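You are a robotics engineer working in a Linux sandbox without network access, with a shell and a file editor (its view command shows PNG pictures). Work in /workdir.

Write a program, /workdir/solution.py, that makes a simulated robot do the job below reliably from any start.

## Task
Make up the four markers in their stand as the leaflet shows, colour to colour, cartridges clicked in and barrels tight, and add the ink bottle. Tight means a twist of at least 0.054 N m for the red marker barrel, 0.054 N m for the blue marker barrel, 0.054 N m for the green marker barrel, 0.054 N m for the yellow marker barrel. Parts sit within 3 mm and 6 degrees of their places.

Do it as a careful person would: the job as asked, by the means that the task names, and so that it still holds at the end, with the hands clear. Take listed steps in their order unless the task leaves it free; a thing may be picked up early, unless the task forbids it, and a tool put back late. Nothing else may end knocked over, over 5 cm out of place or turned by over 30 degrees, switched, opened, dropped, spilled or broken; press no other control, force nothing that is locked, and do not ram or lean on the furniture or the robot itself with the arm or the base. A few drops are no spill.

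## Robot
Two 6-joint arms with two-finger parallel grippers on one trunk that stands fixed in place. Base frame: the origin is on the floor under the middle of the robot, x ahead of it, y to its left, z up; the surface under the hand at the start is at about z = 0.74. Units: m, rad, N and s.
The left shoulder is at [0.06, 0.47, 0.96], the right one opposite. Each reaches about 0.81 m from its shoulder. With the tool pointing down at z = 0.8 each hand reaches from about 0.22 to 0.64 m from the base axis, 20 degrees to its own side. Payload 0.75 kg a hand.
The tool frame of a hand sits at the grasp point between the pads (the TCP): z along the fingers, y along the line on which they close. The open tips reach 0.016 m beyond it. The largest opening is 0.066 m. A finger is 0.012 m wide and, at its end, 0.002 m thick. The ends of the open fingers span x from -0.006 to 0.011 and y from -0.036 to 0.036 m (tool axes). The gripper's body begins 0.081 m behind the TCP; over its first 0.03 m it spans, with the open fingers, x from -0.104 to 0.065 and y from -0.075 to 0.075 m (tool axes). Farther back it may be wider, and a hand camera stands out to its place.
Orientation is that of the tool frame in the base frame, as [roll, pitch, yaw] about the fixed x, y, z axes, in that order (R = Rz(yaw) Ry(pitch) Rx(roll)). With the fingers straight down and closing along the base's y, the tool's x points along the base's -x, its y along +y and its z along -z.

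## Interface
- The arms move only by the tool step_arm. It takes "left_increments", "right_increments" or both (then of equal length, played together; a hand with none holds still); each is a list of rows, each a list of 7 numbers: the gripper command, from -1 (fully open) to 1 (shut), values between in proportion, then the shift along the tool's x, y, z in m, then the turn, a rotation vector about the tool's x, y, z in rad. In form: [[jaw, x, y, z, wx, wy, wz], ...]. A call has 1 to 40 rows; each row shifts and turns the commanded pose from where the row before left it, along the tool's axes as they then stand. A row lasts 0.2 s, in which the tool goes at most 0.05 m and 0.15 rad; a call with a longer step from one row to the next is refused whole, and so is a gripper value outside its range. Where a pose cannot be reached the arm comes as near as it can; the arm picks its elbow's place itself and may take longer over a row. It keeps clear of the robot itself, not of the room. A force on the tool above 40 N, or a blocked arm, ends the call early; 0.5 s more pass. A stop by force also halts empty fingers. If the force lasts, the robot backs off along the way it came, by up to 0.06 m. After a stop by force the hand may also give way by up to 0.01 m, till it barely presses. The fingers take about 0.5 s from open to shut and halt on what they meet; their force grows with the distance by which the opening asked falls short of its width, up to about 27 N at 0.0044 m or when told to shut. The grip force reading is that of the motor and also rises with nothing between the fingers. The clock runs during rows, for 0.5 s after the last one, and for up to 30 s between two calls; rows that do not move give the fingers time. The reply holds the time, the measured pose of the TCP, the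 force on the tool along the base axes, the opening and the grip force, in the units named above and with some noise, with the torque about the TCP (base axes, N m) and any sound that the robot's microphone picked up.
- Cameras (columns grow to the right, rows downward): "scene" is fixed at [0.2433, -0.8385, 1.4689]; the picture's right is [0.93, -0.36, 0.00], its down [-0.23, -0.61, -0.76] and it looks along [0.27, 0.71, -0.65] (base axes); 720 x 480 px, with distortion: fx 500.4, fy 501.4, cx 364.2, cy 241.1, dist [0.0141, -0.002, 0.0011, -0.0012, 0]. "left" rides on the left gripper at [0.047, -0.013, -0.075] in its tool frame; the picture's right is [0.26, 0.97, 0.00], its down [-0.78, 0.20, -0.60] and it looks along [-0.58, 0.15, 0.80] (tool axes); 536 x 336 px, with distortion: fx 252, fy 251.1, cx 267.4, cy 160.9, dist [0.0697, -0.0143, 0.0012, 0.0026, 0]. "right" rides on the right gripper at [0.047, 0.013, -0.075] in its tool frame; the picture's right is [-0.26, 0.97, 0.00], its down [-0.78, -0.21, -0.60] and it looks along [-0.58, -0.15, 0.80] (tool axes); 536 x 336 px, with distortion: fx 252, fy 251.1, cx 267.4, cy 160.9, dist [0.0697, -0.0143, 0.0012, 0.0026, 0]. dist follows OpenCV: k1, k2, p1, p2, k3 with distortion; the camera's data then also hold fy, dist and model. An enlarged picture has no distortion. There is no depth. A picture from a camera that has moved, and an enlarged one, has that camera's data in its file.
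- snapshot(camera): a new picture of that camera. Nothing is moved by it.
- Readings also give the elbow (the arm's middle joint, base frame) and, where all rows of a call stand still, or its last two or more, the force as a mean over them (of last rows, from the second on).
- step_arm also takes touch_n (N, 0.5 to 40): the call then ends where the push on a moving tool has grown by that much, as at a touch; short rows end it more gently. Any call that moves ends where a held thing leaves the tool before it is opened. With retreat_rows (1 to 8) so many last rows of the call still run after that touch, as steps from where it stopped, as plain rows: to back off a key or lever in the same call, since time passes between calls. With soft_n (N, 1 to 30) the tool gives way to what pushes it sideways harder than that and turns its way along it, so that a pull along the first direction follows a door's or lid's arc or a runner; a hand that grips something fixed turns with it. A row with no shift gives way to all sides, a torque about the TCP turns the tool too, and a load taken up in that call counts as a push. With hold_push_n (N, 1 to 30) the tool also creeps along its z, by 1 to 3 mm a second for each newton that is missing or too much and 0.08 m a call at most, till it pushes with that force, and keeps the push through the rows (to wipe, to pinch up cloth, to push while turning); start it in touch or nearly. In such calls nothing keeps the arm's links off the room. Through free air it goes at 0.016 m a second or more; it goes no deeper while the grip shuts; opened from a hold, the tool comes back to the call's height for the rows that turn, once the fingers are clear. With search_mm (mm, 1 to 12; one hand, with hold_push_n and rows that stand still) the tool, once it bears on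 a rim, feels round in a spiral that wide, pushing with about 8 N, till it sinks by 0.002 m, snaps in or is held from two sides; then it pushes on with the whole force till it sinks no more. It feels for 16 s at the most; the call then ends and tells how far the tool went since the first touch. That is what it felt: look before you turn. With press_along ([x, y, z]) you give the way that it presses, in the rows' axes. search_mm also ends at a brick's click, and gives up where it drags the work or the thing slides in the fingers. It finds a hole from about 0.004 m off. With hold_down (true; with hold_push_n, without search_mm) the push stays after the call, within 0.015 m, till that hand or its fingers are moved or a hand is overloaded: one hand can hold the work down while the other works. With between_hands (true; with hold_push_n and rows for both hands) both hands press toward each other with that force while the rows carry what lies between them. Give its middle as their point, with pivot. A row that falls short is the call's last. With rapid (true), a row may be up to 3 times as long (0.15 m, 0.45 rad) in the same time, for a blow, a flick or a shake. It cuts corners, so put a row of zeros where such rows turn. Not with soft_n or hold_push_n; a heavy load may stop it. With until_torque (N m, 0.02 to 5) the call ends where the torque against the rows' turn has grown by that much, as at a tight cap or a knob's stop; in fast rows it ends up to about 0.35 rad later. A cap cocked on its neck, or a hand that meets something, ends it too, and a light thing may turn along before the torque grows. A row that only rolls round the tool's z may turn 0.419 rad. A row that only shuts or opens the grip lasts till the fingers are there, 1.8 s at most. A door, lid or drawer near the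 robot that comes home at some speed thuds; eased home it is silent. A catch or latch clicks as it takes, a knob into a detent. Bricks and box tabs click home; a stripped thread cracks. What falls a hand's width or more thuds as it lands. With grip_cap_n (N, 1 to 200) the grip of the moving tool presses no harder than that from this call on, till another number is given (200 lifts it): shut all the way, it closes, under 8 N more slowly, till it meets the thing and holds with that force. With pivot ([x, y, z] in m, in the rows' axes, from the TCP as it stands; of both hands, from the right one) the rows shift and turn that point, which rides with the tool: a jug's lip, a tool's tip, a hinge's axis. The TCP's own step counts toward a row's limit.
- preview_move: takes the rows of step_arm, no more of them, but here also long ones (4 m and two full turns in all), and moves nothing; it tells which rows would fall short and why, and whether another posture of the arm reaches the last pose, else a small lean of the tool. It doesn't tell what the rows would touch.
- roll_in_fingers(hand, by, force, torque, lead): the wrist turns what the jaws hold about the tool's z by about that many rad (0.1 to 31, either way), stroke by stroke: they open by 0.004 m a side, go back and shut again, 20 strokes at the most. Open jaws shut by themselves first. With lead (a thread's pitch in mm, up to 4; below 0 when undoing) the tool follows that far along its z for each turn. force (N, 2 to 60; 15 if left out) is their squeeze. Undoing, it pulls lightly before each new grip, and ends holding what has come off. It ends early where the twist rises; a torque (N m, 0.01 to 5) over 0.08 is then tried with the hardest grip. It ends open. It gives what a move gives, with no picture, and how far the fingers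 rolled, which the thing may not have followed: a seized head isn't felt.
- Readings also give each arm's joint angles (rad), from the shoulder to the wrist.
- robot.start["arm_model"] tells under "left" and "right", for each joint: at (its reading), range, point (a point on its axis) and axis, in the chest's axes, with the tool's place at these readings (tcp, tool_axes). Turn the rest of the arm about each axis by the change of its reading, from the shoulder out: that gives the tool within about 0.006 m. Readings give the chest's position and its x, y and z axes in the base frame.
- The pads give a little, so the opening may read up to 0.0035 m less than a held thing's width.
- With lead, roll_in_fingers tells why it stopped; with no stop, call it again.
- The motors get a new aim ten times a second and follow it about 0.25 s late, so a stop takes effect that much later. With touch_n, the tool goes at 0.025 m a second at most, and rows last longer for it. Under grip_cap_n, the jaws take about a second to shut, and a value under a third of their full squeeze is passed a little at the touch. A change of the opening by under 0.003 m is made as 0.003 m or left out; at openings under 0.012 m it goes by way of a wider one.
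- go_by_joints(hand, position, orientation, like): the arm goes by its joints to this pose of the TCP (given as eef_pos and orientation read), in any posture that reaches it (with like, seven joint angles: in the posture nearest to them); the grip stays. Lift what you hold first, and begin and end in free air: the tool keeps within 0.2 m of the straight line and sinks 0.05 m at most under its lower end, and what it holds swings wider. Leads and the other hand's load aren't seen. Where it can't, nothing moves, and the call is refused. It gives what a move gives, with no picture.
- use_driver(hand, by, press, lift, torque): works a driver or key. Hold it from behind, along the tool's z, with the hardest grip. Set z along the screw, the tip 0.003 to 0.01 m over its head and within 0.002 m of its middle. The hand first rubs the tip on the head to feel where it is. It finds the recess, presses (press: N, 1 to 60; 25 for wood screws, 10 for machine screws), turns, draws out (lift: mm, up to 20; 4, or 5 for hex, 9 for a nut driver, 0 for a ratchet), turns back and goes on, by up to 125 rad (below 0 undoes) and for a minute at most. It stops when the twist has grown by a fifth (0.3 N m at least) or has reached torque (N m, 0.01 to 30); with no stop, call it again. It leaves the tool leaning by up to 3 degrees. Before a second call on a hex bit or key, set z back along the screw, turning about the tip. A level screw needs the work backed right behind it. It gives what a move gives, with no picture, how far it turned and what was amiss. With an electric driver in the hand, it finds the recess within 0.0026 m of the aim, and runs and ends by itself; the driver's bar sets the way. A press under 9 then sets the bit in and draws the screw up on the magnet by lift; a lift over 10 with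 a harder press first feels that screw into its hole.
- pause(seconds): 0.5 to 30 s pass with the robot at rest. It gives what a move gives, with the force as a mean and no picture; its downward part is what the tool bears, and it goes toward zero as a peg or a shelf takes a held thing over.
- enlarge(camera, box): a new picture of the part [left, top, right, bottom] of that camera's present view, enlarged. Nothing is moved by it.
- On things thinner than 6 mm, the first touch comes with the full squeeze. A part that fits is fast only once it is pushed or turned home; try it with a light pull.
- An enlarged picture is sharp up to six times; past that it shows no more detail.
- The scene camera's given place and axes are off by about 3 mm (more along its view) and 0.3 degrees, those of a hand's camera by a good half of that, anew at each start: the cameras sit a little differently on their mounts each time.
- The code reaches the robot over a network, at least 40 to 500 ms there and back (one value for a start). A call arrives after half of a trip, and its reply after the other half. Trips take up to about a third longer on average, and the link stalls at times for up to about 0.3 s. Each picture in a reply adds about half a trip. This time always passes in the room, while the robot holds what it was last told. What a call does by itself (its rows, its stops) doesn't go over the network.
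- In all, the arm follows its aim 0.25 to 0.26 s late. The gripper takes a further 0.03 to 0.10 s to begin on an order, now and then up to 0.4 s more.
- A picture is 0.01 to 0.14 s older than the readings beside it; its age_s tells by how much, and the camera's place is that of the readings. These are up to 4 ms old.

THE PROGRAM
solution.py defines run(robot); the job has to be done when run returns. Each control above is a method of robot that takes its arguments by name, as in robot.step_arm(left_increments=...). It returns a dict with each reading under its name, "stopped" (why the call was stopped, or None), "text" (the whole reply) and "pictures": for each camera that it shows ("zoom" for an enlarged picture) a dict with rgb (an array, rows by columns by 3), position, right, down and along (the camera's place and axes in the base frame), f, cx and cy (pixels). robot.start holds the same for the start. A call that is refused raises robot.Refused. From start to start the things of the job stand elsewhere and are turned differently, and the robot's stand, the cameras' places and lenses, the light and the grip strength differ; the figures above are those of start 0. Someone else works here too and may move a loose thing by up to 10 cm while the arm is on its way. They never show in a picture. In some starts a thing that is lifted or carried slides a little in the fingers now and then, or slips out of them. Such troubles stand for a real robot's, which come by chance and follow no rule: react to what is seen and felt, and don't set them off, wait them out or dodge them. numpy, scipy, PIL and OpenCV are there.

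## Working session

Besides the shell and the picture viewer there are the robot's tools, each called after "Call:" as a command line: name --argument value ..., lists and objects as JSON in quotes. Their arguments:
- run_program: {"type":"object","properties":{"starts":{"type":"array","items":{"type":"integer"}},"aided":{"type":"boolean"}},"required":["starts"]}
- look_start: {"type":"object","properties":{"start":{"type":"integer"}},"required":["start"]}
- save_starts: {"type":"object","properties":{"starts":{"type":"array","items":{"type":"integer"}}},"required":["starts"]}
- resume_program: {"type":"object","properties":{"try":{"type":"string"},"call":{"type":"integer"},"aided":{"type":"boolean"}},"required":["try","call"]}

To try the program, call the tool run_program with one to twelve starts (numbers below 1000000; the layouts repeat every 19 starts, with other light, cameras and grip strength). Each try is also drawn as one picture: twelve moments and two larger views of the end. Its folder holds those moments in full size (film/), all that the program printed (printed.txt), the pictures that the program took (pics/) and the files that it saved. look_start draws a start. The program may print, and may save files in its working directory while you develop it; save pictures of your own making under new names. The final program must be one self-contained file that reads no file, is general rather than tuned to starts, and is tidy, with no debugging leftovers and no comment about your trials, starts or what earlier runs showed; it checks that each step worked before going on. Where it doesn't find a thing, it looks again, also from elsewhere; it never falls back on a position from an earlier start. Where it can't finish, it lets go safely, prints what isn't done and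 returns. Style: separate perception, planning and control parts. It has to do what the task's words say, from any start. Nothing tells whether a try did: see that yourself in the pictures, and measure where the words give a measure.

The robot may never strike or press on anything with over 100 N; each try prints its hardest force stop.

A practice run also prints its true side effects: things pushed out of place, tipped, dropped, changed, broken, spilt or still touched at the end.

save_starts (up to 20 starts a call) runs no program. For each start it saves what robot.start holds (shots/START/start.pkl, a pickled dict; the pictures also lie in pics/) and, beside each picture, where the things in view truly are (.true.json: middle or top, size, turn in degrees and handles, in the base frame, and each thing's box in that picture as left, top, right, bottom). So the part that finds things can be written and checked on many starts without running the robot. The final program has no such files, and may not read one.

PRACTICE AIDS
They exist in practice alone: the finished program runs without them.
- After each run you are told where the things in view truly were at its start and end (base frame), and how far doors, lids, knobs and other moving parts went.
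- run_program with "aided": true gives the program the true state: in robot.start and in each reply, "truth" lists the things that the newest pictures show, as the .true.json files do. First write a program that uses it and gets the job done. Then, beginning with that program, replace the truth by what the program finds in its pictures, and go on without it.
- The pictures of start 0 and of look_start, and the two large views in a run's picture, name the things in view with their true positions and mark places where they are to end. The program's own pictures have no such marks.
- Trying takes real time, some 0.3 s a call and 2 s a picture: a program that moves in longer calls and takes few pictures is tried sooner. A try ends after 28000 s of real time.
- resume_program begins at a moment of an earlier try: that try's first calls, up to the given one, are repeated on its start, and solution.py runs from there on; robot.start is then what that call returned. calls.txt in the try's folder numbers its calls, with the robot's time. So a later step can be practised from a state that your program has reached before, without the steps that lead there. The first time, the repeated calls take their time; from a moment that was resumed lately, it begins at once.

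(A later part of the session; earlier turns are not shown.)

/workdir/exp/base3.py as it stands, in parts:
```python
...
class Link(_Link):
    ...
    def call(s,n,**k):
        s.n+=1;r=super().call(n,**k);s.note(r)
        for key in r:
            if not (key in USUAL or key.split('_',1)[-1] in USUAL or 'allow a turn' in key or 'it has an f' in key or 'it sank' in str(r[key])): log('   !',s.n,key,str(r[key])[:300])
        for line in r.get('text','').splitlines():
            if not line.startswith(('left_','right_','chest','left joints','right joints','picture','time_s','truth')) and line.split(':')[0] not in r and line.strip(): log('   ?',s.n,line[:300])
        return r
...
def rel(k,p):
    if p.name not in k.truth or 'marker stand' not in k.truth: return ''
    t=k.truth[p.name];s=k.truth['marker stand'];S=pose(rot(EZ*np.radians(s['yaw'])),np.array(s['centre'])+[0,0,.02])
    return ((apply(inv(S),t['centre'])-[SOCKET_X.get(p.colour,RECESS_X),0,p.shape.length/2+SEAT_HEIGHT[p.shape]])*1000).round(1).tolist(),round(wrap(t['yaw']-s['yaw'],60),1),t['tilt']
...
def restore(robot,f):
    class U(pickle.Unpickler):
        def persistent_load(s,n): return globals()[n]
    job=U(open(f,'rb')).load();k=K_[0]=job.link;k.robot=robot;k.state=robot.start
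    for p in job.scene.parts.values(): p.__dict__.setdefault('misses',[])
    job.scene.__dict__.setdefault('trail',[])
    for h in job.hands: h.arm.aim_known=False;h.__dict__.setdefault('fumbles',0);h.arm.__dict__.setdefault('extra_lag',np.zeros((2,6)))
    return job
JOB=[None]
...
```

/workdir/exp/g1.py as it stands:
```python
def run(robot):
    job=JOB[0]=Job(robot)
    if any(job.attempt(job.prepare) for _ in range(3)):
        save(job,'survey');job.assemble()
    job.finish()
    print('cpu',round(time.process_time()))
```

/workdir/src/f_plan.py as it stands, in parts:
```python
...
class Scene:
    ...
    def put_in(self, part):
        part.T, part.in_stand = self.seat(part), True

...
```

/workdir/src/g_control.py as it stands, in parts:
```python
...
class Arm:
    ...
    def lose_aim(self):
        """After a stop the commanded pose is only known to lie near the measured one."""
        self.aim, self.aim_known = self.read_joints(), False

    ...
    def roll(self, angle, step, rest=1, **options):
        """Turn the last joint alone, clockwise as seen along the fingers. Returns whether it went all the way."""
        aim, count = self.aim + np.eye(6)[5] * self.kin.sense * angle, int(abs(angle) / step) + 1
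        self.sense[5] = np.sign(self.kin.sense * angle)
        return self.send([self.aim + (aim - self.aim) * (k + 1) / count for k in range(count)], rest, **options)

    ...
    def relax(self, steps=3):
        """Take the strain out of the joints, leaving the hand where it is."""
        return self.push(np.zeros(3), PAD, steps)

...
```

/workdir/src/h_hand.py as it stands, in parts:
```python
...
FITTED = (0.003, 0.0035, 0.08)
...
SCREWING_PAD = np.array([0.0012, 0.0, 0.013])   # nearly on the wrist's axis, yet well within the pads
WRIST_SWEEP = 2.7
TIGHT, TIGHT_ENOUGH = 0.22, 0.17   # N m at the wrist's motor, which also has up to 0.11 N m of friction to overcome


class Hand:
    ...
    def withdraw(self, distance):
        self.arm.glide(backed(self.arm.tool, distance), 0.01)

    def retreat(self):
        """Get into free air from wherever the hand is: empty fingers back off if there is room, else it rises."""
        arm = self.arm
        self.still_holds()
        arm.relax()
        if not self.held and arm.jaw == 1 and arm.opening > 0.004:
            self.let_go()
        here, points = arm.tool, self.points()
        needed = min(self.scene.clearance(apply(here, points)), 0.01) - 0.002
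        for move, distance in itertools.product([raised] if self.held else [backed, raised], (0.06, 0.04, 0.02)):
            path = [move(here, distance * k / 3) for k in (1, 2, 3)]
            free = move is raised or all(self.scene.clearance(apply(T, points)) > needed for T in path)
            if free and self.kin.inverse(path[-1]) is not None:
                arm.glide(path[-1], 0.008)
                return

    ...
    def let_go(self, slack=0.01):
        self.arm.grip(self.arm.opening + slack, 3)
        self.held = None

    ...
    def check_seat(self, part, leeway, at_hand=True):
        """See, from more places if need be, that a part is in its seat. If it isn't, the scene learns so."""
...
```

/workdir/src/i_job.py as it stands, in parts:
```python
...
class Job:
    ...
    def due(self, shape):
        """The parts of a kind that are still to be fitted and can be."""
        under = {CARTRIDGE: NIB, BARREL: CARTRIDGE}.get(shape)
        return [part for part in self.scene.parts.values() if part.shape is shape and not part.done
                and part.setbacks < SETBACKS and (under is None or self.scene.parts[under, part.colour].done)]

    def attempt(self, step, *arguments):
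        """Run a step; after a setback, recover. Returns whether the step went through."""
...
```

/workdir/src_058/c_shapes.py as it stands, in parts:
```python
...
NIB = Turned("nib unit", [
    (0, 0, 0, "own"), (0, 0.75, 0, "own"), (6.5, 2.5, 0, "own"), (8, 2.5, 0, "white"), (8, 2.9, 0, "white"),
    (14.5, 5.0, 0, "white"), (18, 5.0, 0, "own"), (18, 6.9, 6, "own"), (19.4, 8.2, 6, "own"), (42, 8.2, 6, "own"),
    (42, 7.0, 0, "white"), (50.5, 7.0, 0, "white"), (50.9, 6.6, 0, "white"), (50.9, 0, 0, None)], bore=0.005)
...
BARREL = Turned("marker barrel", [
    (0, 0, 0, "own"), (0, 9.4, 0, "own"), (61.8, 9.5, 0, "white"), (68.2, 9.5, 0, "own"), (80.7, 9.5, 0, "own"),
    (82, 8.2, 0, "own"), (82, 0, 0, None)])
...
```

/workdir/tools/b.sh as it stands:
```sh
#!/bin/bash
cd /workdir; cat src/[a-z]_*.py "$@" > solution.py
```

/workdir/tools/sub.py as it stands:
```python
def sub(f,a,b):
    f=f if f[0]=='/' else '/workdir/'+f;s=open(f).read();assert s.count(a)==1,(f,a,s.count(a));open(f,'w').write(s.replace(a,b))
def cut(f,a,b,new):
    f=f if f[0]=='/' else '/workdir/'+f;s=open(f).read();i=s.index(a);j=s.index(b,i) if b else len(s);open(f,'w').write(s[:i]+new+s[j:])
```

Call:
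resume_program --try "058_start77" --call 1342 --aided true

```text
start 77: the program ran to its end; ended at 2471 s after 26 calls; force stops 0; side effects: none; picture: runs/061_start77/film.png
truly, at the start (base frame, m): marker stand middle [0.489, 0.055, 0.76], turned 7.0 degrees; red nib unit middle [0.412, 0.44, 0.756], turned 45.0 degrees; blue nib unit middle [0.325, 0.358, 0.749], turned 106.0 degrees; green nib unit middle [0.452, 0.365, 0.756], turned -179.0 degrees; yellow nib unit middle [0.374, 0.369, 0.756], turned -6.0 degrees; ink bottle middle [0.522, -0.402, 0.779], turned 159.0 degrees; red ink cartridge middle [0.561, 0.324, 0.779], turned -90.0 degrees; red marker barrel middle [0.493, -0.342, 0.789], turned -87.0 degrees; blue ink cartridge middle [0.561, 0.44, 0.779], turned -90.0 degrees; blue marker barrel middle [0.488, -0.253, 0.789], turned -87.0 degrees; green ink cartridge middle [0.561, 0.266, 0.779], turned -90.0 degrees; green marker barrel middle [0.403, -0.257, 0.789], turned -87.0 degrees; yellow ink cartridge middle [0.561, 0.382, 0.779], turned -90.0 degrees; yellow marker barrel middle [0.408, -0.347, 0.789], turned -87.0 degrees; parts board middle [0.506, 0.355, 0.753], turned -90.0 degrees; parts board middle [0.507, -0.322, 0.752], turned -87.0 degrees
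truly, at the end (base frame, m): marker stand middle [0.426, -0.092, 0.76], turned -14.0 degrees; yellow nib unit middle [0.477, -0.105, 0.775], turned 166.0 degrees; ink bottle middle [0.52, -0.402, 0.779], turned 160.0 degrees; yellow marker barrel middle [0.477, -0.105, 0.833], turned 6.0 degrees; parts board middle [0.504, -0.322, 0.752], turned -86.0 degrees; marker set leaflet middle [0.817, 0.02, 0.873], turned -90.0 degrees; parts board middle [0.503, 0.357, 0.753], turned -90.0 degrees
held 0.15 0.395 ([0.9, -1.2, -0.0], 10.0, 1) ([0.6, -0.3, 0.5], -10.0, 1) [-0.0011 -0.003   0.0694] 2.0 0.0178
back 0.002 0.31 ([0.9, -1.2, -0.0], 14.0, 1) ([0.6, -0.3, 0.5], -5.0, 1) [-0.0012 -0.0032  0.0694] 2.0 0.0178
relaxed 0.062 0.314 ([0.9, -1.2, 2.0], 14.0, 1) ([0.6, -0.3, 2.5], -5.0, 1) [-0.0011 -0.0034  0.071 ] 1.9 0.0178
open -0.009 0.314 ([0.6, -0.3, -0.0], 20.0, 0) ([0.6, -0.3, -0.5], 0.0, 0) [-0.0011 -0.0034  0.0714] 2.0 0.0437
up 0.006 0.32 ([0.6, -0.3, -0.0], 20.0, 0) ([0.6, -0.3, -0.5], 0.0, 0) [ 0.0014 -0.0002  0.0907] 3.1 0.0437
up 0.046 0.32 ([0.6, -0.3, -0.0], 20.0, 0) ([0.6, -0.3, -0.5], 0.0, 0) [ 0.0011 -0.0006  0.0962] 3.1 0.0437
up 0.036 0.32 ([0.6, -0.3, -0.0], 20.0, 0) ([0.6, -0.3, -0.5], 0.0, 0) [ 0.0011 -0.001   0.1026] 3.1 0.0437
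up 0.016 0.321 ([0.6, -0.3, -0.0], 20.0, 0) ([0.6, -0.3, -0.5], 0.0, 0) [ 0.0009 -0.001   0.1078] 3.1 0.0437
withdrawn 0.047 0.323 ([0.6, -0.3, -0.0], 20.0, 0) ([0.6, -0.3, -0.5], 0.0, 0) [ 0.0008 -0.0033  0.1379] 3.3 0.0437
```

```bash
cd /workdir && cat runs/05[1238]_*/printed.txt | grep setback | sed -E 's/(red|blue|green|yellow) //' | sort | uniq -c | sort -rn; grep -h "TROUBLE" runs/05[18]_*/log.txt | grep -i "seat" | sed -E 's/(red|blue|green|yellow) //' | cut -d' ' -f3- | sort | uniq -c | sort -rn; grep -n "def hand_points" -A22 src/*.py; grep -n "def best_seating" -A40 src/f_plan.py
```

```text
     12 setback: there is no way to take the ink cartridge
     11 setback: the fingers didn't get to the nib unit
      9 setback: the ink cartridge didn't go in
      7 setback: there is no way to take the ink bottle
      7 setback: the fingers didn't close on the marker barrel
      6 setback: there is no way to take the nib unit
      6 setback: the marker barrel isn't where it was
      4 setback: the stand isn't where it was
      4 setback: the nib unit didn't go in
      3 setback: the nib unit isn't to be found
      3 setback: the nib unit isn't in the fingers
      3 setback: the marker barrel slipped from the fingers
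      2 setback: there is no room to take the ink cartridge
      2 setback: the nib unit isn't where it was
      2 setback: the nib unit can't be handed over as it is held
      2 setback: the ink cartridge doesn't show in its seat
      2 setback: a pose is out of reach
      1 setback: the marker barrel isn't to be found
      1 setback: the marker barrel doesn't show in its seat
      1 setback: the left arm was stopped on its way
      1 setback: the ink cartridge didn't click
      1 setback: the ink cartridge can't be handed over as it is held
      1 setback: the ink bottle didn't go in
      3 trouble Trouble("the stand isn't where it was") ['advance', 'deliver', 'insert', 'approach_seat', 'stand_in']
      1 trouble Trouble("the stand isn't where it was") ['advance', 'deliver', 'check_seat', 'stand_in']
      1 trouble Trouble("the marker barrel doesn't show in its seat") ['advance', 'fasten', 'check_seat']
      1 trouble Trouble("the ink cartridge doesn't show in its seat") ['advance', 'deliver', 'check_seat']
src/f_plan.py:37:def hand_points(opening, finger=FINGER):
src/f_plan.py-38-    finger = finger + EY * opening / 2
src/f_plan.py-39-    return np.vstack([finger, finger * [1, -1, 1], HAND_BODY])
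src/f_plan.py-40-
src/f_plan.py-41-
src/f_plan.py-42-def box_distance(points, half):
src/f_plan.py-43-    beyond = np.abs(points) - half
src/f_plan.py-44-    return np.linalg.norm(np.maximum(beyond, 0), axis=-1) + np.minimum(beyond.max(-1), 0)
src/f_plan.py-45-
src/f_plan.py-46-
src/f_plan.py-47-class Part:
src/f_plan.py-48-    """A part and its pose, which is None while the part is in a hand or its whereabouts are unknown."""
src/f_plan.py-49-
src/f_plan.py-50-    def __init__(self, shape, colour=None, T=None):
src/f_plan.py-51-        self.shape, self.colour, self.T = shape, colour, T
src/f_plan.py-52-        self.name = f"{colour} {shape.kind}" if colour else shape.kind
src/f_plan.py-53-        self.in_stand = self.clicked = self.done = False
src/f_plan.py-54-        self.last_seen, self.setbacks = None, 0
src/f_plan.py-55-        self.misses = []   # orientations of the tool in which it didn't go into its seat
src/f_plan.py-56-
src/f_plan.py-57-    def lose(self):
src/f_plan.py-58-        self.last_seen, self.T, self.in_stand, self.done = self.middle, None, False, False
src/f_plan.py-59-
408:def best_seating(kin, scene, part, grasp):
409-    """The best way (merit, tool pose) to bring a part in a given grasp to its seat, or None."""
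410-    turns = np.arange(6) * math.pi / 3 if part.shape is NIB else np.arange(24) * math.pi / 12
411-    short = 0.005 if part.shape is NIB else 0.0
412-    options = placements(kin, scene, part, grasp, raised(scene.seat(part), short), turns, HOVER[part.shape] + RUN_UP - short)
413-    return best_of((value - 0.6 * sum(norm(rotvec(R.T @ tool[:3, :3])) < 0.6 for R in part.misses), raised(tool, -short))
414-                   for value, tool in options)
415-
416-
417-def best_transfer(kin, scene, part, quick=False):
418-    """The best pick from which a part can go straight to its seat, or None."""
419-    height, standing, lying_down, _ = GRIPS[part.shape]
420-    leans, options = standing if part.upright else lying_down, []
421-    for rank, lean in enumerate(leans[:3] if quick else leans):
422-        pick = best_pick(picks(kin, scene, part, lean, height, 0.06 * rank))
423-        seating = pick and best_seating(kin, scene, part, inv(pick.tool) @ part.T)
424-        if seating:
425-            pick.merit += seating[0] - 2
426-            options.append(pick)
427-    return best_pick(options)
428-
429-
430-def free_spots(scene, part, near):
431-    """Places on the boards and on the table next to them with room for a part, the nearest to a point first."""
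432-    spots = []
433-    for board in scene.boards.values():
434-        for x, y in itertools.product(np.arange(-0.12, 0.13, 0.03), np.arange(-0.21, 0.22, 0.03)):
435-            spot = apply(board, [x, y, 0.0])
436-            around = spot + ring(8) * (part.shape.length / 2 + 0.008)
437-            floors = scene.floor(around)
438-            spot[2] = around[:, 2] = floors.max() + 0.01
439-            if np.ptp(floors) == 0 and floors[0] < STAND_TOP and around[:, 0].min() > scene.front + 0.01:
440-                if scene.clearance(np.vstack([around, spot]), [part, "floor"]) > 0.008:
441-                    spots.append(spot + EZ * (scene.level - 0.01))
442-    return sorted(spots, key=lambda spot: norm(spot - near))
443-
444-
445-def best_restaging(kin, scene, part, onward):
446-    """A pick that moves a part to where `onward()` finds a good way to take it, or None."""
447-    height, standing, _, lift = GRIPS[part.shape]
448-    if part.upright:
```

```bash
cd /workdir && python3 - <<'E'
exec(open('/workdir/tools/sub.py').read())
sub('src/h_hand.py','''            arm.relax()
            self.let_go()
            if tight:
                break
''','''            if tight:   # the nib is wound up in its socket and would spring back
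                arm.roll(-0.08, 0.05)
            arm.relax()
            self.let_go(WELL_CLEAR)
            if tight:
                break
''')
sub('src/h_hand.py','''        arm.relax()
        self.let_go()
        self.withdraw(0.05)
        if not part.clicked:''','''        arm.relax()
        self.let_go(WELL_CLEAR)
        self.withdraw(0.05)
        if not part.clicked:''')
sub('src/h_hand.py','''WRIST_SWEEP = 2.7
''','''WRIST_SWEEP = 2.7
WELL_CLEAR = 0.024   # by how much the fingers open round a marker, so that neither drags it out of its socket
''')
E
cat > exp/g6.py <<'E'
def run(robot):
    job=JOB[0]=restore(robot,'/workdir/runs/058_start77/state_green_marker_barrel.pkl');sc=job.scene;k=job.link;h=job.right;arm=h.arm
    p=sc.parts[BARREL,'yellow'];sc.put_in(p);arm.jaw=0.16
    for x in job.hands: x.arm.lose_aim()
    def peek(tag):
        k.call('snapshot',camera='scene');k.call('snapshot',camera='right')
        print(tag,rel(k,p),rel(k,sc.parts[NIB,'yellow']),arm.opening)
    peek('start')
    def check(): job.current=p;h.check_seat(p,FITTED);p.done=True
    job.attempt(check)
    for _ in range(3):
        if job.due(BARREL): job.attempt(job.advance,job.due(BARREL));peek('advance')
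E
tools/b.sh exp/base3.py exp/g6.py; sed -n 1,46p src/f_plan.py
```

```text
# ======================================================================
# Planning: the scene, and what the hand would touch in it
# ======================================================================


BODY_FRONT, BODY_TOP = 0.19, 0.855   # the robot's own trunk, with the margin that the arms keep from it
SEAT_HEIGHT = {NIB: -0.030, CARTRIDGE: 0.012, BARREL: 0.012, BOTTLE: -0.012}   # of each part's foot, over the stand's top


def frustum(z0, x0, y0, z1, x1, y1, spacing):
    """Points all over a block with a rectangle at each end; lengths in mm, the result in m."""
    counts = [int(size / spacing) + 2 for size in (np.ptp([*x0, *x1]), np.ptp([*y0, *y1]), abs(z1 - z0))]
    u, v, w = (grid.ravel() for grid in np.meshgrid(*(np.linspace(0, 1, count) for count in counts)))
    ends = [np.column_stack([x[0] + u * (x[1] - x[0]), y[0] + v * (y[1] - y[0]), np.full(len(u), z)])
            for x, y, z in ((x0, y0, z0), (x1, y1, z1))]
    return (ends[0] + w[:, None] * (ends[1] - ends[0]))[(u * (1 - u) * v * (1 - v) * w * (1 - w)) == 0] / 1000


def block(x, y, z, spacing=11):
    return frustum(z[0], x, y, z[1], x, y, spacing)


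def finger_points(fineness):
    return np.vstack([frustum(17.4, (-1.7, 8), (0, 2), 0, (-8, 11.6), (0, 9.5), 5 / fineness),
                      frustum(0, (-8, 11.6), (0, 9.5), -25, (-19, 18), (2, 21), 8 / fineness),
                      frustum(-25, (-24, 24), (3, 24), -68, (-30, 32), (6, 31), 11 / fineness)])


FINGER, FINE_FINGER = finger_points(1), finger_points(3)
HAND_BODY = np.vstack([block((-38, 35), (-81, 81), (-65, -100)), block((35, 69), (-32, 32), (-62, -92)),
                       block((-113, -60), (-28, 28), (-86, -137)), block((-60, 15), (-30, 30), (-100, -130), 15),
                       block((-40, 40), (-40, 40), (-130, -240), 20)])


def hand_points(opening, finger=FINGER):
    finger = finger + EY * opening / 2
    return np.vstack([finger, finger * [1, -1, 1], HAND_BODY])


def box_distance(points, half):
    beyond = np.abs(points) - half
    return np.linalg.norm(np.maximum(beyond, 0), axis=-1) + np.minimum(beyond.max(-1), 0)
```

Call:
resume_program --try "058_start77" --call 1347 --aided true

```text
start 77: the program ran to its end; ended at 2555 s after 59 calls; force stops 0; side effects: none; picture: runs/062_start77/film.png
truly, at the start (base frame, m): marker stand middle [0.489, 0.055, 0.76], turned 7.0 degrees; red nib unit middle [0.412, 0.44, 0.756], turned 45.0 degrees; blue nib unit middle [0.325, 0.358, 0.749], turned 106.0 degrees; green nib unit middle [0.452, 0.365, 0.756], turned -179.0 degrees; yellow nib unit middle [0.374, 0.369, 0.756], turned -6.0 degrees; ink bottle middle [0.522, -0.402, 0.779], turned 159.0 degrees; red ink cartridge middle [0.561, 0.324, 0.779], turned -90.0 degrees; red marker barrel middle [0.493, -0.342, 0.789], turned -87.0 degrees; blue ink cartridge middle [0.561, 0.44, 0.779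], turned -90.0 degrees; blue marker barrel middle [0.488, -0.253, 0.789], turned -87.0 degrees; green ink cartridge middle [0.561, 0.266, 0.779], turned -90.0 degrees; green marker barrel middle [0.403, -0.257, 0.789], turned -87.0 degrees; yellow ink cartridge middle [0.561, 0.382, 0.779], turned -90.0 degrees; yellow marker barrel middle [0.408, -0.347, 0.789], turned -87.0 degrees; parts board middle [0.506, 0.355, 0.753], turned -90.0 degrees; parts board middle [0.507, -0.322, 0.752], turned -87.0 degrees
truly, at the end (base frame, m): marker stand middle [0.426, -0.092, 0.76], turned -14.0 degrees; green nib unit middle [0.426, -0.093, 0.775], turned 107.0 degrees; yellow nib unit middle [0.477, -0.105, 0.775], turned 166.0 degrees; ink bottle middle [0.52, -0.402, 0.779], turned 160.0 degrees; red marker barrel middle [0.325, -0.068, 0.833], turned -176.0 degrees; blue marker barrel middle [0.376, -0.08, 0.833], turned 100.0 degrees; green marker barrel middle [0.426, -0.093, 0.833], turned -121.0 degrees; yellow marker barrel middle [0.477, -0.105, 0.833], turned 5.0 degrees; parts board middle [0.504, -0.322, 0.752], turned -86.0 degrees; parts board middle [0.503, 0.357, 0.753], turned -90.0 degrees; marker set leaflet middle [0.817, 0.02, 0.873], turned -90.0 degrees
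start ([15.2, -0.8, 7.0], 21.0, 14) ([1.6, -0.0, 8.6], 1.0, 14) 0.0276
setback: the yellow marker barrel isn't down in its seat
   at call 1252
advance ([0.6, -0.3, -0.0], 19.0, 0) ([0.6, -0.3, -0.5], 0.0, 0) 0.0416
```

```bash
cd /workdir && rm -rf src_063 && cp -r src src_063 && tools/b.sh exp/base3.py exp/g1.py && python3 -c "import ast;ast.parse(open('solution.py').read())" && ls runs | tail -3
```

```text
060_start77
061_start77
062_start77
```

Call:
run_program --starts '[90,91,92,93,94,95,96,97,98,99,100,101]'

```text
start 90: the program ran to its end; ended at 2130 s after 1174 calls; force stops 1, the hardest at 40 N; side effects: none; picture: runs/063_start90/film.png
truly, at the start (base frame, m): marker stand middle [0.453, 0.041, 0.76], turned -16.0 degrees; red nib unit middle [0.358, 0.374, 0.756], turned -39.0 degrees; blue nib unit middle [0.321, 0.383, 0.756], turned 95.0 degrees; green nib unit middle [0.264, 0.354, 0.756], turned -171.0 degrees; yellow nib unit middle [0.297, 0.304, 0.756], turned 53.0 degrees; ink bottle middle [0.297, -0.4, 0.779], turned 144.0 degrees; red ink cartridge middle [0.464, 0.318, 0.779], turned -82.0 degrees; red marker barrel middle [0.403, -0.34, 0.789], turned -90.0 degrees; blue ink cartridge middle [0.449, 0.433, 0.779], turned -82.0 degrees; blue marker barrel middle [0.403, -0.25, 0.789], turned -90.0 degrees; green ink cartridge middle [0.472, 0.26, 0.779], turned -82.0 degrees; green marker barrel middle [0.318, -0.249, 0.789], turned -90.0 degrees; yellow ink cartridge middle [0.457, 0.375, 0.779], turned -82.0 degrees; yellow marker barrel middle [0.318, -0.339, 0.789], turned -90.0 degrees; parts board middle [0.406, 0.341, 0.753], turned -82.0 degrees; parts board middle [0.418, -0.32, 0.752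], turned -90.0 degrees
truly, at the end (base frame, m): marker stand middle [0.452, 0.058, 0.76], turned -33.0 degrees; red nib unit middle [0.365, 0.114, 0.775], turned -93.0 degrees; blue nib unit middle [0.409, 0.086, 0.775], turned -33.0 degrees; green nib unit middle [0.452, 0.058, 0.775], turned -32.0 degrees; yellow nib unit middle [0.496, 0.03, 0.775], turned -33.0 degrees; ink bottle middle [0.541, 0.0, 0.8], turned -148.0 degrees; red ink cartridge middle [0.365, 0.114, 0.823], turned -110.0 degrees; red marker barrel middle [0.365, 0.114, 0.833], turned -124.0 degrees; blue ink cartridge middle [0.409, 0.086, 0.823], turned -118.0 degrees; blue marker barrel middle [0.409, 0.086, 0.833], turned -141.0 degrees; green ink cartridge middle [0.452, 0.058, 0.823], turned -91.0 degrees; green marker barrel middle [0.452, 0.058, 0.833], turned -123.0 degrees; yellow ink cartridge middle [0.496, 0.03, 0.823], turned -93.0 degrees; yellow marker barrel middle [0.496, 0.03, 0.833], turned 172.0 degrees; parts board middle [0.405, 0.341, 0.753], turned -83.0 degrees; parts board middle [0.416, -0.321, 0.752], turned -90.0 degrees
setback: the red nib unit isn't held as it should be
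   at call 335
setback: the left arm was stopped on its way
   at call 339
setback: the stand isn't where it was
   at call 342
all parts are fitted
cpu 104

start 91: the program ran to its end; ended at 2085 s after 1192 calls; force stops 0; side effects: none; picture: runs/063_start91/film.png
truly, at the start (base frame, m): marker stand middle [0.557, -0.127, 0.76], turned -95.0 degrees; red nib unit middle [0.303, 0.233, 0.756], turned -54.0 degrees; blue nib unit middle [0.447, 0.233, 0.756], turned -56.0 degrees; green nib unit middle [0.287, 0.192, 0.756], turned 59.0 degrees; yellow nib unit middle [0.349, 0.243, 0.756], turned 178.0 degrees; ink bottle middle [0.347, -0.541, 0.779], turned -64.0 degrees; red ink cartridge middle [0.508, 0.176, 0.779], turned -92.0 degrees; red marker barrel middle [0.458, -0.491, 0.789], turned -98.0 degrees; blue ink cartridge middle [0.513, 0.292, 0.779], turned -92.0 degrees; blue marker barrel middle [0.47, -0.402, 0.789], turned -98.0 degrees; green ink cartridge middle [0.506, 0.118, 0.779], turned -92.0 degrees; green marker barrel middle [0.386, -0.39, 0.789], turned -98.0 degrees; yellow ink cartridge middle [0.51, 0.234, 0.779], turned -92.0 degrees; yellow marker barrel middle [0.373, -0.479, 0.789], turned -98.0 degrees; parts board middle [0.454, 0.21, 0.753], turned -92.0 degrees
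truly, at the end (base frame, m): marker stand middle [0.553, -0.156, 0.76], turned -111.0 degrees; red nib unit middle [0.59, -0.059, 0.775], turned -51.0 degrees; blue nib unit middle [0.571, -0.108, 0.775], turned -171.0 degrees; green nib unit middle [0.553, -0.156, 0.775], turned -111.0 degrees; yellow nib unit middle [0.534, -0.204, 0.775], turned -111.0 degrees; ink bottle middle [0.515, -0.255, 0.8], turned -94.0 degrees; red ink cartridge middle [0.59, -0.059, 0.823], turned -156.0 degrees; red marker barrel middle [0.59, -0.059, 0.833], turned -38.0 degrees; blue ink cartridge middle [0.571, -0.108, 0.823], turned -138.0 degrees; green ink cartridge middle [0.553, -0.156, 0.823], turned -81.0 degrees; green marker barrel middle [0.553, -0.156, 0.833], turned 152.0 degrees; yellow ink cartridge middle [0.534, -0.204, 0.823], turned -93.0 degrees; yellow marker barrel middle [0.534, -0.204, 0.833], turned -117.0 degrees; parts board middle [0.475, -0.473, 0.752], turned -98.0 degrees
setback: the blue nib unit isn't in the fingers
   at call 191
setback: the ink bottle isn't in the fingers
   at call 1125
all parts are fitted
cpu 107

start 92: the program ran to its end; ended at 2520 s after 1257 calls; force stops 0; side effects: none; picture: runs/063_start92/film.png
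truly, at the start (base frame, m): marker stand middle [0.519, -0.049, 0.76], turned 80.0 degrees; red nib unit middle [0.419, 0.193, 0.756], turned -88.0 degrees; blue nib unit middle [0.393, 0.281, 0.756], turned 140.0 degrees; green nib unit middle [0.28, 0.231, 0.748], turned -16.0 degrees; yellow nib unit middle [0.343, 0.23, 0.756], turned -45.0 degrees; ink bottle middle [0.484, -0.466, 0.779], turned -159.0 degrees; red ink cartridge middle [0.511, 0.225, 0.779], turned -89.0 degrees; red marker barrel middle [0.446, -0.386, 0.789], turned -82.0 degrees; blue ink cartridge middle [0.508, 0.341, 0.779], turned -89.0 degrees; blue marker barrel middle [0.433, -0.297, 0.789], turned -82.0 degrees; green ink cartridge middle [0.512, 0.167, 0.779], turned -89.0 degrees; green marker barrel middle [0.349, -0.309, 0.789], turned -82.0 degrees; yellow ink cartridge middle [0.51, 0.283, 0.779], turned -89.0 degrees; yellow marker barrel middle [0.362, -0.398, 0.789], turned -82.0 degrees; parts board middle [0.455, 0.255, 0.753], turned -89.0 degrees; parts board middle [0.458, -0.364, 0.752], turned -82.0 degrees
truly, at the end (base frame, m): marker stand middle [0.523, -0.043, 0.76], turned 78.0 degrees; red nib unit middle [0.501, -0.145, 0.775], turned 138.0 degrees; blue nib unit middle [0.512, -0.094, 0.775], turned 138.0 degrees; green nib unit middle [0.523, -0.043, 0.775], turned 138.0 degrees; yellow nib unit middle [0.534, 0.008, 0.775], turned 78.0 degrees; ink bottle middle [0.544, 0.06, 0.8], turned -6.0 degrees; red ink cartridge middle [0.501, -0.145, 0.823], turned -20.0 degrees; red marker barrel middle [0.501, -0.145, 0.833], turned -156.0 degrees; blue ink cartridge middle [0.512, -0.094, 0.823], turned -27.0 degrees; blue marker barrel middle [0.512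, -0.094, 0.833], turned 105.0 degrees; green ink cartridge middle [0.523, -0.043, 0.823], turned -13.0 degrees; green marker barrel middle [0.523, -0.043, 0.833], turned -3.0 degrees; yellow ink cartridge middle [0.534, 0.008, 0.823], turned -2.0 degrees; yellow marker barrel middle [0.534, 0.008, 0.833], turned 42.0 degrees; parts board middle [0.46, -0.363, 0.752], turned -82.0 degrees; parts board middle [0.456, 0.254, 0.753], turned -89.0 degrees
setback: the green marker barrel slipped from the fingers
   at call 1013
all parts are fitted
cpu 107

start 93: the program ran to its end; ended at 1963 s after 1154 calls; force stops 0; side effects: none; picture: runs/063_start93/film.png
truly, at the start (base frame, m): marker stand middle [0.506, 0.02, 0.76], turned 2.0 degrees; red nib unit middle [0.426, 0.266, 0.756], turned -164.0 degrees; blue nib unit middle [0.434, 0.327, 0.756], turned -118.0 degrees; green nib unit middle [0.357, 0.445, 0.756], turned -47.0 degrees; yellow nib unit middle [0.502, 0.39, 0.756], turned -37.0 degrees; ink bottle middle [0.44, -0.251, 0.779], turned -5.0 degrees; red ink cartridge middle [0.564, 0.318, 0.779], turned -91.0 degrees; red marker barrel middle [0.507, -0.297, 0.789], turned -88.0 degrees; blue ink cartridge middle [0.565, 0.434, 0.779], turned -91.0 degrees; blue marker barrel middle [0.504, -0.207, 0.789], turned -88.0 degrees; green ink cartridge middle [0.563, 0.26, 0.779], turned -91.0 degrees; green marker barrel middle [0.419, -0.209, 0.789], turned -88.0 degrees; yellow ink cartridge middle [0.564, 0.376, 0.779], turned -91.0 degrees; yellow marker barrel middle [0.422, -0.299, 0.789], turned -88.0 degrees; parts board middle [0.509, 0.349, 0.753], turned -91.0 degrees; parts board middle [0.521, -0.276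, 0.752], turned -88.0 degrees
truly, at the end (base frame, m): marker stand middle [0.496, 0.039, 0.76], turned -10.0 degrees; red nib unit middle [0.394, 0.057, 0.775], turned -10.0 degrees; blue nib unit middle [0.445, 0.048, 0.775], turned -10.0 degrees; green nib unit middle [0.496, 0.039, 0.775], turned -10.0 degrees; yellow nib unit middle [0.547, 0.03, 0.775], turned -10.0 degrees; ink bottle middle [0.6, 0.02, 0.8], turned 85.0 degrees; red marker barrel middle [0.394, 0.057, 0.833], turned 115.0 degrees; blue marker barrel middle [0.445, 0.048, 0.833], turned -95.0 degrees; green marker barrel middle [0.496, 0.039, 0.833], turned -141.0 degrees; yellow marker barrel middle [0.547, 0.03, 0.833], turned -24.0 degrees; parts board middle [0.508, 0.35, 0.753], turned -91.0 degrees; parts board middle [0.52, -0.281, 0.752], turned -89.0 degrees
setback: the ink bottle isn't in the fingers
   at call 1005
all parts are fitted
cpu 106

start 94: the program ran to its end; ended at 2362 s after 1114 calls; force stops 0; side effects: none; picture: runs/063_start94/film.png
truly, at the start (base frame, m): marker stand middle [0.514, -0.019, 0.76], turned 73.0 degrees; red nib unit middle [0.339, 0.241, 0.756], turned -110.0 degrees; blue nib unit middle [0.39, 0.371, 0.756], turned 65.0 degrees; green nib unit middle [0.337, 0.277, 0.756], turned 33.0 degrees; yellow nib unit middle [0.335, 0.347, 0.756], turned 28.0 degrees; ink bottle middle [0.332, -0.442, 0.779], turned 45.0 degrees; red ink cartridge middle [0.464, 0.259, 0.779], turned -91.0 degrees; red marker barrel middle [0.381, -0.371, 0.789], turned -100.0 degrees; blue ink cartridge middle [0.465, 0.375, 0.779], turned -91.0 degrees; blue marker barrel middle [0.396, -0.283, 0.789], turned -100.0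 degrees; green ink cartridge middle [0.463, 0.201, 0.779], turned -91.0 degrees; green marker barrel middle [0.312, -0.269, 0.789], turned -100.0 degrees; yellow ink cartridge middle [0.464, 0.317, 0.779], turned -91.0 degrees; yellow marker barrel middle [0.297, -0.357, 0.789], turned -100.0 degrees; parts board middle [0.409, 0.291, 0.753], turned -91.0 degrees; parts board middle [0.399, -0.354, 0.752], turned -100.0 degrees
truly, at the end (base frame, m): marker stand middle [0.475, -0.001, 0.76], turned 58.0 degrees; red nib unit middle [0.421, -0.09, 0.775], turned 118.0 degrees; blue nib unit middle [0.448, -0.046, 0.775], turned 58.0 degrees; green nib unit middle [0.475, -0.001, 0.775], turned 59.0 degrees; yellow nib unit middle [0.502, 0.043, 0.775], turned 118.0 degrees; ink bottle middle [0.53, 0.089, 0.8], turned 178.0 degrees; red ink cartridge middle [0.421, -0.09, 0.823], turned -114.0 degrees; blue ink cartridge middle [0.448, -0.046, 0.823], turned -85.0 degrees; blue marker barrel middle [0.448, -0.046, 0.833], turned -41.0 degrees; green ink cartridge middle [0.475, -0.001, 0.823], turned -93.0 degrees; green marker barrel middle [0.475, -0.001, 0.833], turned -41.0 degrees; yellow ink cartridge middle [0.502, 0.043, 0.823], turned -30.0 degrees; yellow marker barrel middle [0.502, 0.043, 0.833], turned -10.0 degrees; parts board middle [0.397, -0.365, 0.752], turned -100.0 degrees; parts board middle [0.407, 0.291, 0.753], turned -91.0 degrees
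all parts are fitted
cpu 108

start 95: the program ran to its end; ended at 2130 s after 1175 calls; force stops 0; side effects: none; picture: runs/063_start95/film.png
truly, at the start (base frame, m): marker stand middle [0.543, -0.091, 0.76], turned -55.0 degrees; red nib unit middle [0.335, 0.198, 0.748], turned 1.0 degrees; blue nib unit middle [0.473, 0.161, 0.756], turned -107.0 degrees; green nib unit middle [0.474, 0.299, 0.756], turned 130.0 degrees; yellow nib unit middle [0.331, 0.254, 0.748], turned -17.0 degrees; ink bottle middle [0.383, -0.433, 0.779], turned -154.0 degrees; red ink cartridge middle [0.561, 0.174, 0.779], turned -90.0 degrees; red marker barrel middle [0.528, -0.506, 0.789], turned -89.0 degrees; blue ink cartridge middle [0.561, 0.29, 0.779], turned -90.0 degrees; blue marker barrel middle [0.526, -0.416, 0.789], turned -89.0 degrees; green ink cartridge middle [0.561, 0.116, 0.779], turned -90.0 degrees; green marker barrel middle [0.441, -0.418, 0.789], turned -89.0 degrees; yellow ink cartridge middle [0.561, 0.232, 0.779], turned -90.0 degrees; yellow marker barrel middle [0.443, -0.508, 0.789], turned -89.0 degrees; parts board middle [0.506, 0.205, 0.753], turned -90.0 degrees; parts board middle [0.542, -0.486, 0.752], turned -89.0 degrees
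truly, at the end (base frame, m): marker stand middle [0.534, -0.104, 0.76], turned -55.0 degrees; red nib unit middle [0.475, -0.019, 0.775], turned 5.0 degrees; blue nib unit middle [0.505, -0.062, 0.775], turned -55.0 degrees; green nib unit middle [0.534, -0.104, 0.775], turned -55.0 degrees; yellow nib unit middle [0.564, -0.147, 0.775], turned 125.0 degrees; ink bottle middle [0.595, -0.192, 0.8], turned 19.0 degrees; red marker barrel middle [0.475, -0.019, 0.833], turned -97.0 degrees; blue marker barrel middle [0.505, -0.062, 0.833], turned -113.0 degrees; green marker barrel middle [0.534, -0.104, 0.833], turned -128.0 degrees; yellow marker barrel middle [0.564, -0.147, 0.833], turned -15.0 degrees; parts board middle [0.542, -0.485, 0.752], turned -89.0 degrees
setback: a pose is out of reach
   at call 564
setback: the yellow ink cartridge can't be handed over as it is held
   at call 570
all parts are fitted
cpu 108

start 96: the program ran to its end; ended at 2447 s after 1251 calls; force stops 0; side effects: none; picture: runs/063_start96/film.png
truly, at the start (base frame, m): marker stand middle [0.489, 0.055, 0.76], turned 7.0 degrees; red nib unit middle [0.412, 0.44, 0.756], turned 45.0 degrees; blue nib unit middle [0.325, 0.358, 0.749], turned 106.0 degrees; green nib unit middle [0.452, 0.365, 0.756], turned -179.0 degrees; yellow nib unit middle [0.374, 0.369, 0.756], turned -6.0 degrees; ink bottle middle [0.522, -0.402, 0.779], turned 159.0 degrees; red ink cartridge middle [0.561, 0.324, 0.779], turned -90.0 degrees; red marker barrel middle [0.493, -0.342, 0.789], turned -87.0 degrees; blue ink cartridge middle [0.561, 0.44, 0.779], turned -90.0 degrees; blue marker barrel middle [0.488, -0.253, 0.789], turned -87.0 degrees; green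 ink cartridge middle [0.561, 0.266, 0.779], turned -90.0 degrees; green marker barrel middle [0.403, -0.257, 0.789], turned -87.0 degrees; yellow ink cartridge middle [0.561, 0.382, 0.779], turned -90.0 degrees; yellow marker barrel middle [0.408, -0.347, 0.789], turned -87.0 degrees; parts board middle [0.506, 0.355, 0.753], turned -90.0 degrees; parts board middle [0.507, -0.322, 0.752], turned -87.0 degrees
truly, at the end (base frame, m): marker stand middle [0.479, 0.061, 0.76], turned 19.0 degrees; red nib unit middle [0.38, 0.027, 0.775], turned 19.0 degrees; blue nib unit middle [0.429, 0.043, 0.775], turned -41.0 degrees; green nib unit middle [0.478, 0.061, 0.775], turned 139.0 degrees; yellow nib unit middle [0.527, 0.078, 0.775], turned 19.0 degrees; ink bottle middle [0.578, 0.095, 0.8], turned -78.0 degrees; red ink cartridge middle [0.38, 0.027, 0.823], turned -68.0 degrees; red marker barrel middle [0.38, 0.027, 0.833], turned -67.0 degrees; blue ink cartridge middle [0.429, 0.043, 0.823], turned -12.0 degrees; blue marker barrel middle [0.429, 0.043, 0.833], turned 164.0 degrees; green ink cartridge middle [0.478, 0.061, 0.823], turned -38.0 degrees; green marker barrel middle [0.478, 0.061, 0.833], turned -140.0 degrees; yellow ink cartridge middle [0.527, 0.078, 0.823], turned -43.0 degrees; yellow marker barrel middle [0.527, 0.078, 0.833], turned -152.0 degrees; parts board middle [0.505, 0.355, 0.753], turned -90.0 degrees; parts board middle [0.507, -0.322, 0.752], turned -87.0 degrees
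all parts are fitted
cpu 131

start 97: the program ran to its end; ended at 2205 s after 1341 calls; force stops 0; side effects: none; picture: runs/063_start97/film.png
truly, at the start (base frame, m): marker stand middle [0.412, 0.002, 0.76], turned -51.0 degrees; red nib unit middle [0.398, 0.31, 0.756], turned 87.0 degrees; blue nib unit middle [0.345, 0.276, 0.756], turned -128.0 degrees; green nib unit middle [0.281, 0.271, 0.756], turned -118.0 degrees; yellow nib unit middle [0.39, 0.265, 0.756], turned 153.0 degrees; ink bottle middle [0.479, -0.289, 0.779], turned 120.0 degrees; red ink cartridge middle [0.459, 0.263, 0.779], turned -91.0 degrees; red marker barrel middle [0.417, -0.368, 0.789], turned -91.0 degrees; blue ink cartridge middle [0.462, 0.379, 0.779], turned -91.0 degrees; blue marker barrel middle [0.418, -0.278, 0.789], turned -91.0 degrees; green ink cartridge middle [0.457, 0.205, 0.779], turned -91.0 degrees; green marker barrel middle [0.334, -0.276, 0.789], turned -91.0 degrees; yellow ink cartridge middle [0.46, 0.321, 0.779], turned -91.0 degrees; yellow marker barrel middle [0.332, -0.366, 0.789], turned -91.0 degrees; parts board middle [0.405, 0.296, 0.753], turned -91.0 degrees; parts board middle [0.432, -0.348, 0.752], turned -91.0 degrees
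truly, at the end (base frame, m): marker stand middle [0.426, -0.003, 0.76], turned -43.0 degrees; blue nib unit middle [0.388, 0.033, 0.775], turned 137.0 degrees; green nib unit middle [0.426, -0.003, 0.775], turned 139.0 degrees; yellow nib unit middle [0.463, -0.039, 0.775], turned -46.0 degrees; ink bottle middle [0.502, -0.075, 0.8], turned -57.0 degrees; red ink cartridge middle [0.35, 0.069, 0.823], turned -137.0 degrees; red marker barrel middle [0.35, 0.069, 0.833], turned 1.0 degrees; blue ink cartridge middle [0.388, 0.033, 0.823], turned -67.0 degrees; blue marker barrel middle [0.388, 0.033, 0.833], turned -101.0 degrees; green ink cartridge middle [0.426, -0.003, 0.823], turned -64.0 degrees; green marker barrel middle [0.426, -0.003, 0.833], turned 120.0 degrees; yellow ink cartridge middle [0.463, -0.039, 0.823], turned -61.0 degrees; yellow marker barrel middle [0.463, -0.039, 0.833], turned -43.0 degrees; parts board middle [0.429, -0.35, 0.752], turned -91.0 degrees; parts board middle [0.405, 0.296, 0.753], turned -91.0 degrees
setback: the blue nib unit didn't go in
   at call 246
setback: the green nib unit didn't go in
   at call 429
all parts are fitted
cpu 114

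start 98: the program ran to its end; ended at 1952 s after 1105 calls; force stops 1, the hardest at 40 N; side effects: none; picture: runs/063_start98/film.png
truly, at the start (base frame, m): marker stand middle [0.475, -0.081, 0.76], turned 23.0 degrees; red nib unit middle [0.444, 0.258, 0.756], turned -108.0 degrees; blue nib unit middle [0.322, 0.278, 0.756], turned -125.0 degrees; green nib unit middle [0.308, 0.227, 0.756], turned 117.0 degrees; yellow nib unit middle [0.366, 0.273, 0.756], turned 64.0 degrees; ink bottle middle [0.424, -0.452, 0.779], turned 129.0 degrees; red ink cartridge middle [0.511, 0.274, 0.779], turned -90.0 degrees; red marker barrel middle [0.457, -0.377, 0.789], turned -84.0 degrees; blue ink cartridge middle [0.511, 0.39, 0.779], turned -90.0 degrees; blue marker barrel middle [0.447, -0.288, 0.789], turned -84.0 degrees; green ink cartridge middle [0.511, 0.216, 0.779], turned -90.0 degrees; green marker barrel middle [0.363, -0.297, 0.789], turned -84.0 degrees; yellow ink cartridge middle [0.511, 0.332, 0.779], turned -90.0 degrees; yellow marker barrel middle [0.372, -0.386, 0.789], turned -84.0 degrees; parts board middle [0.456, 0.305, 0.753], turned -90.0 degrees
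truly, at the end (base frame, m): marker stand middle [0.45, -0.059, 0.76], turned 34.0 degrees; red nib unit middle [0.363, -0.117, 0.775], turned 94.0 degrees; blue nib unit middle [0.406, -0.088, 0.775], turned 93.0 degrees; green nib unit middle [0.449, -0.059, 0.775], turned 94.0 degrees; yellow nib unit middle [0.493, -0.03, 0.775], turned 154.0 degrees; ink bottle middle [0.537, 0.0, 0.8], turned -91.0 degrees; red marker barrel middle [0.363, -0.117, 0.833], turned -50.0 degrees; blue marker barrel middle [0.406, -0.088, 0.833], turned -50.0 degrees; green marker barrel middle [0.449, -0.059, 0.833], turned -91.0 degrees; yellow marker barrel middle [0.493, -0.03, 0.833], turned 10.0 degrees; parts board middle [0.469, -0.356, 0.752], turned -84.0 degrees; parts board middle [0.458, 0.305, 0.753], turned -90.0 degrees
all parts are fitted
cpu 111

start 99: the program ran to its end; ended at 1988 s after 1124 calls; force stops 0; side effects: none; picture: runs/063_start99/film.png
truly, at the start (base frame, m): marker stand middle [0.481, -0.139, 0.76], turned 172.0 degrees; red nib unit middle [0.334, 0.166, 0.756], turned 162.0 degrees; blue nib unit middle [0.376, 0.27, 0.756], turned -18.0 degrees; green nib unit middle [0.414, 0.246, 0.756], turned -81.0 degrees; yellow nib unit middle [0.27, 0.215, 0.748], turned 172.0 degrees; ink bottle middle [0.455, -0.525, 0.779], turned 77.0 degrees; red ink cartridge middle [0.514, 0.179, 0.779], turned -85.0 degrees; red marker barrel middle [0.457, -0.462, 0.789], turned -82.0 degrees; blue ink cartridge middle [0.504, 0.295, 0.779], turned -85.0 degrees; blue marker barrel middle [0.445, -0.373, 0.789], turned -82.0 degrees; green ink cartridge middle [0.519, 0.122, 0.779], turned -85.0 degrees; green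 marker barrel middle [0.361, -0.384, 0.789], turned -82.0 degrees; yellow ink cartridge middle [0.509, 0.237, 0.779], turned -85.0 degrees; yellow marker barrel middle [0.373, -0.473, 0.789], turned -82.0 degrees; parts board middle [0.457, 0.205, 0.753], turned -85.0 degrees; parts board middle [0.469, -0.44, 0.752], turned -82.0 degrees
truly, at the end (base frame, m): marker stand middle [0.471, -0.147, 0.76], turned 180.0 degrees; red nib unit middle [0.574, -0.147, 0.775], turned -60.0 degrees; blue nib unit middle [0.522, -0.147, 0.775], turned 180.0 degrees; green nib unit middle [0.47, -0.147, 0.775], turned -120.0 degrees; yellow nib unit middle [0.418, -0.147, 0.775], turned 180.0 degrees; ink bottle middle [0.365, -0.146, 0.8], turned -44.0 degrees; red ink cartridge middle [0.574, -0.147, 0.823], turned -83.0 degrees; red marker barrel middle [0.574, -0.147, 0.833], turned -105.0 degrees; blue ink cartridge middle [0.522, -0.147, 0.823], turned -78.0 degrees; blue marker barrel middle [0.522, -0.147, 0.833], turned 99.0 degrees; green ink cartridge middle [0.47, -0.147, 0.823], turned -87.0 degrees; green marker barrel middle [0.47, -0.147, 0.833], turned -17.0 degrees; yellow ink cartridge middle [0.418, -0.147, 0.823], turned -94.0 degrees; yellow marker barrel middle [0.418, -0.147, 0.833], turned 98.0 degrees; parts board middle [0.468, -0.44, 0.752], turned -82.0 degrees
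all parts are fitted
cpu 98

start 100: the program ran to its end; ended at 2219 s after 1176 calls; force stops 0; side effects: none; picture: runs/063_start100/film.png
truly, at the start (base frame, m): marker stand middle [0.538, -0.026, 0.76], turned -157.0 degrees; red nib unit middle [0.438, 0.308, 0.756], turned 2.0 degrees; blue nib unit middle [0.398, 0.2, 0.756], turned 106.0 degrees; green nib unit middle [0.467, 0.236, 0.756], turned -119.0 degrees; yellow nib unit middle [0.392, 0.257, 0.756], turned -9.0 degrees; ink bottle middle [0.564, -0.355, 0.779], turned -75.0 degrees; red ink cartridge middle [0.566, 0.219, 0.779], turned -86.0 degrees; red marker barrel middle [0.496, -0.394, 0.789], turned -99.0 degrees; blue ink cartridge middle [0.558, 0.335, 0.779], turned -86.0 degrees; blue marker barrel middle [0.51, -0.305, 0.789], turned -99.0 degrees; green ink cartridge middle [0.57, 0.161, 0.779], turned -86.0 degrees; green marker barrel middle [0.426, -0.292, 0.789], turned -99.0 degrees; yellow ink cartridge middle [0.562, 0.277, 0.779], turned -86.0 degrees; yellow marker barrel middle [0.412, -0.381, 0.789], turned -99.0 degrees; parts board middle [0.509, 0.246, 0.753], turned -86.0 degrees; parts board middle [0.514, -0.377, 0.752], turned -99.0 degrees
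truly, at the end (base frame, m): marker stand middle [0.546, -0.043, 0.76], turned -145.0 degrees; red nib unit middle [0.631, 0.016, 0.775], turned -85.0 degrees; blue nib unit middle [0.588, -0.014, 0.775], turned -85.0 degrees; green nib unit middle [0.546, -0.044, 0.775], turned -146.0 degrees; yellow nib unit middle [0.504, -0.073, 0.775], turned -145.0 degrees; ink bottle middle [0.459, -0.105, 0.8], turned -159.0 degrees; red marker barrel middle [0.631, 0.016, 0.833], turned -17.0 degrees; blue marker barrel middle [0.588, -0.014, 0.833], turned 117.0 degrees; green marker barrel middle [0.546, -0.044, 0.833], turned 117.0 degrees; yellow marker barrel middle [0.504, -0.073, 0.833], turned 117.0 degrees; parts board middle [0.512, -0.39, 0.752], turned -95.0 degrees; parts board middle [0.507, 0.247, 0.753], turned -86.0 degrees
all parts are fitted
cpu 116

start 101: the program ran to its end; ended at 2147 s after 1147 calls; force stops 0; side effects: none; picture: runs/063_start101/film.png
truly, at the start (base frame, m): marker stand middle [0.514, -0.006, 0.76], turned 45.0 degrees; red nib unit middle [0.432, 0.233, 0.756], turned 73.0 degrees; blue nib unit middle [0.441, 0.377, 0.756], turned 157.0 degrees; green nib unit middle [0.477, 0.299, 0.756], turned -105.0 degrees; yellow nib unit middle [0.406, 0.328, 0.756], turned -165.0 degrees; ink bottle middle [0.421, -0.4, 0.779], turned 170.0 degrees; red ink cartridge middle [0.561, 0.274, 0.779], turned -90.0 degrees; red marker barrel middle [0.478, -0.33, 0.789], turned -100.0 degrees; blue ink cartridge middle [0.561, 0.39, 0.779], turned -90.0 degrees; blue marker barrel middle [0.494, -0.241, 0.789], turned -100.0 degrees; green ink cartridge middle [0.561, 0.216, 0.779], turned -90.0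 degrees; green marker barrel middle [0.41, -0.226, 0.789], turned -100.0 degrees; yellow ink cartridge middle [0.561, 0.332, 0.779], turned -90.0 degrees; yellow marker barrel middle [0.394, -0.315, 0.789], turned -100.0 degrees; parts board middle [0.506, 0.305, 0.753], turned -90.0 degrees; parts board middle [0.496, -0.312, 0.752], turned -100.0 degrees
truly, at the end (base frame, m): marker stand middle [0.494, 0.011, 0.76], turned 46.0 degrees; red nib unit middle [0.422, -0.064, 0.775], turned 46.0 degrees; yellow nib unit middle [0.53, 0.048, 0.775], turned -134.0 degrees; ink bottle middle [0.568, 0.086, 0.8], turned -43.0 degrees; red marker barrel middle [0.422, -0.064, 0.833], turned -59.0 degrees; blue marker barrel middle [0.458, -0.027, 0.833], turned -56.0 degrees; green marker barrel middle [0.494, 0.011, 0.833], turned -133.0 degrees; yellow marker barrel middle [0.53, 0.048, 0.833], turned 48.0 degrees; parts board middle [0.497, -0.324, 0.752], turned -98.0 degrees; parts board middle [0.507, 0.304, 0.753], turned -90.0 degrees
all parts are fitted
cpu 103
```

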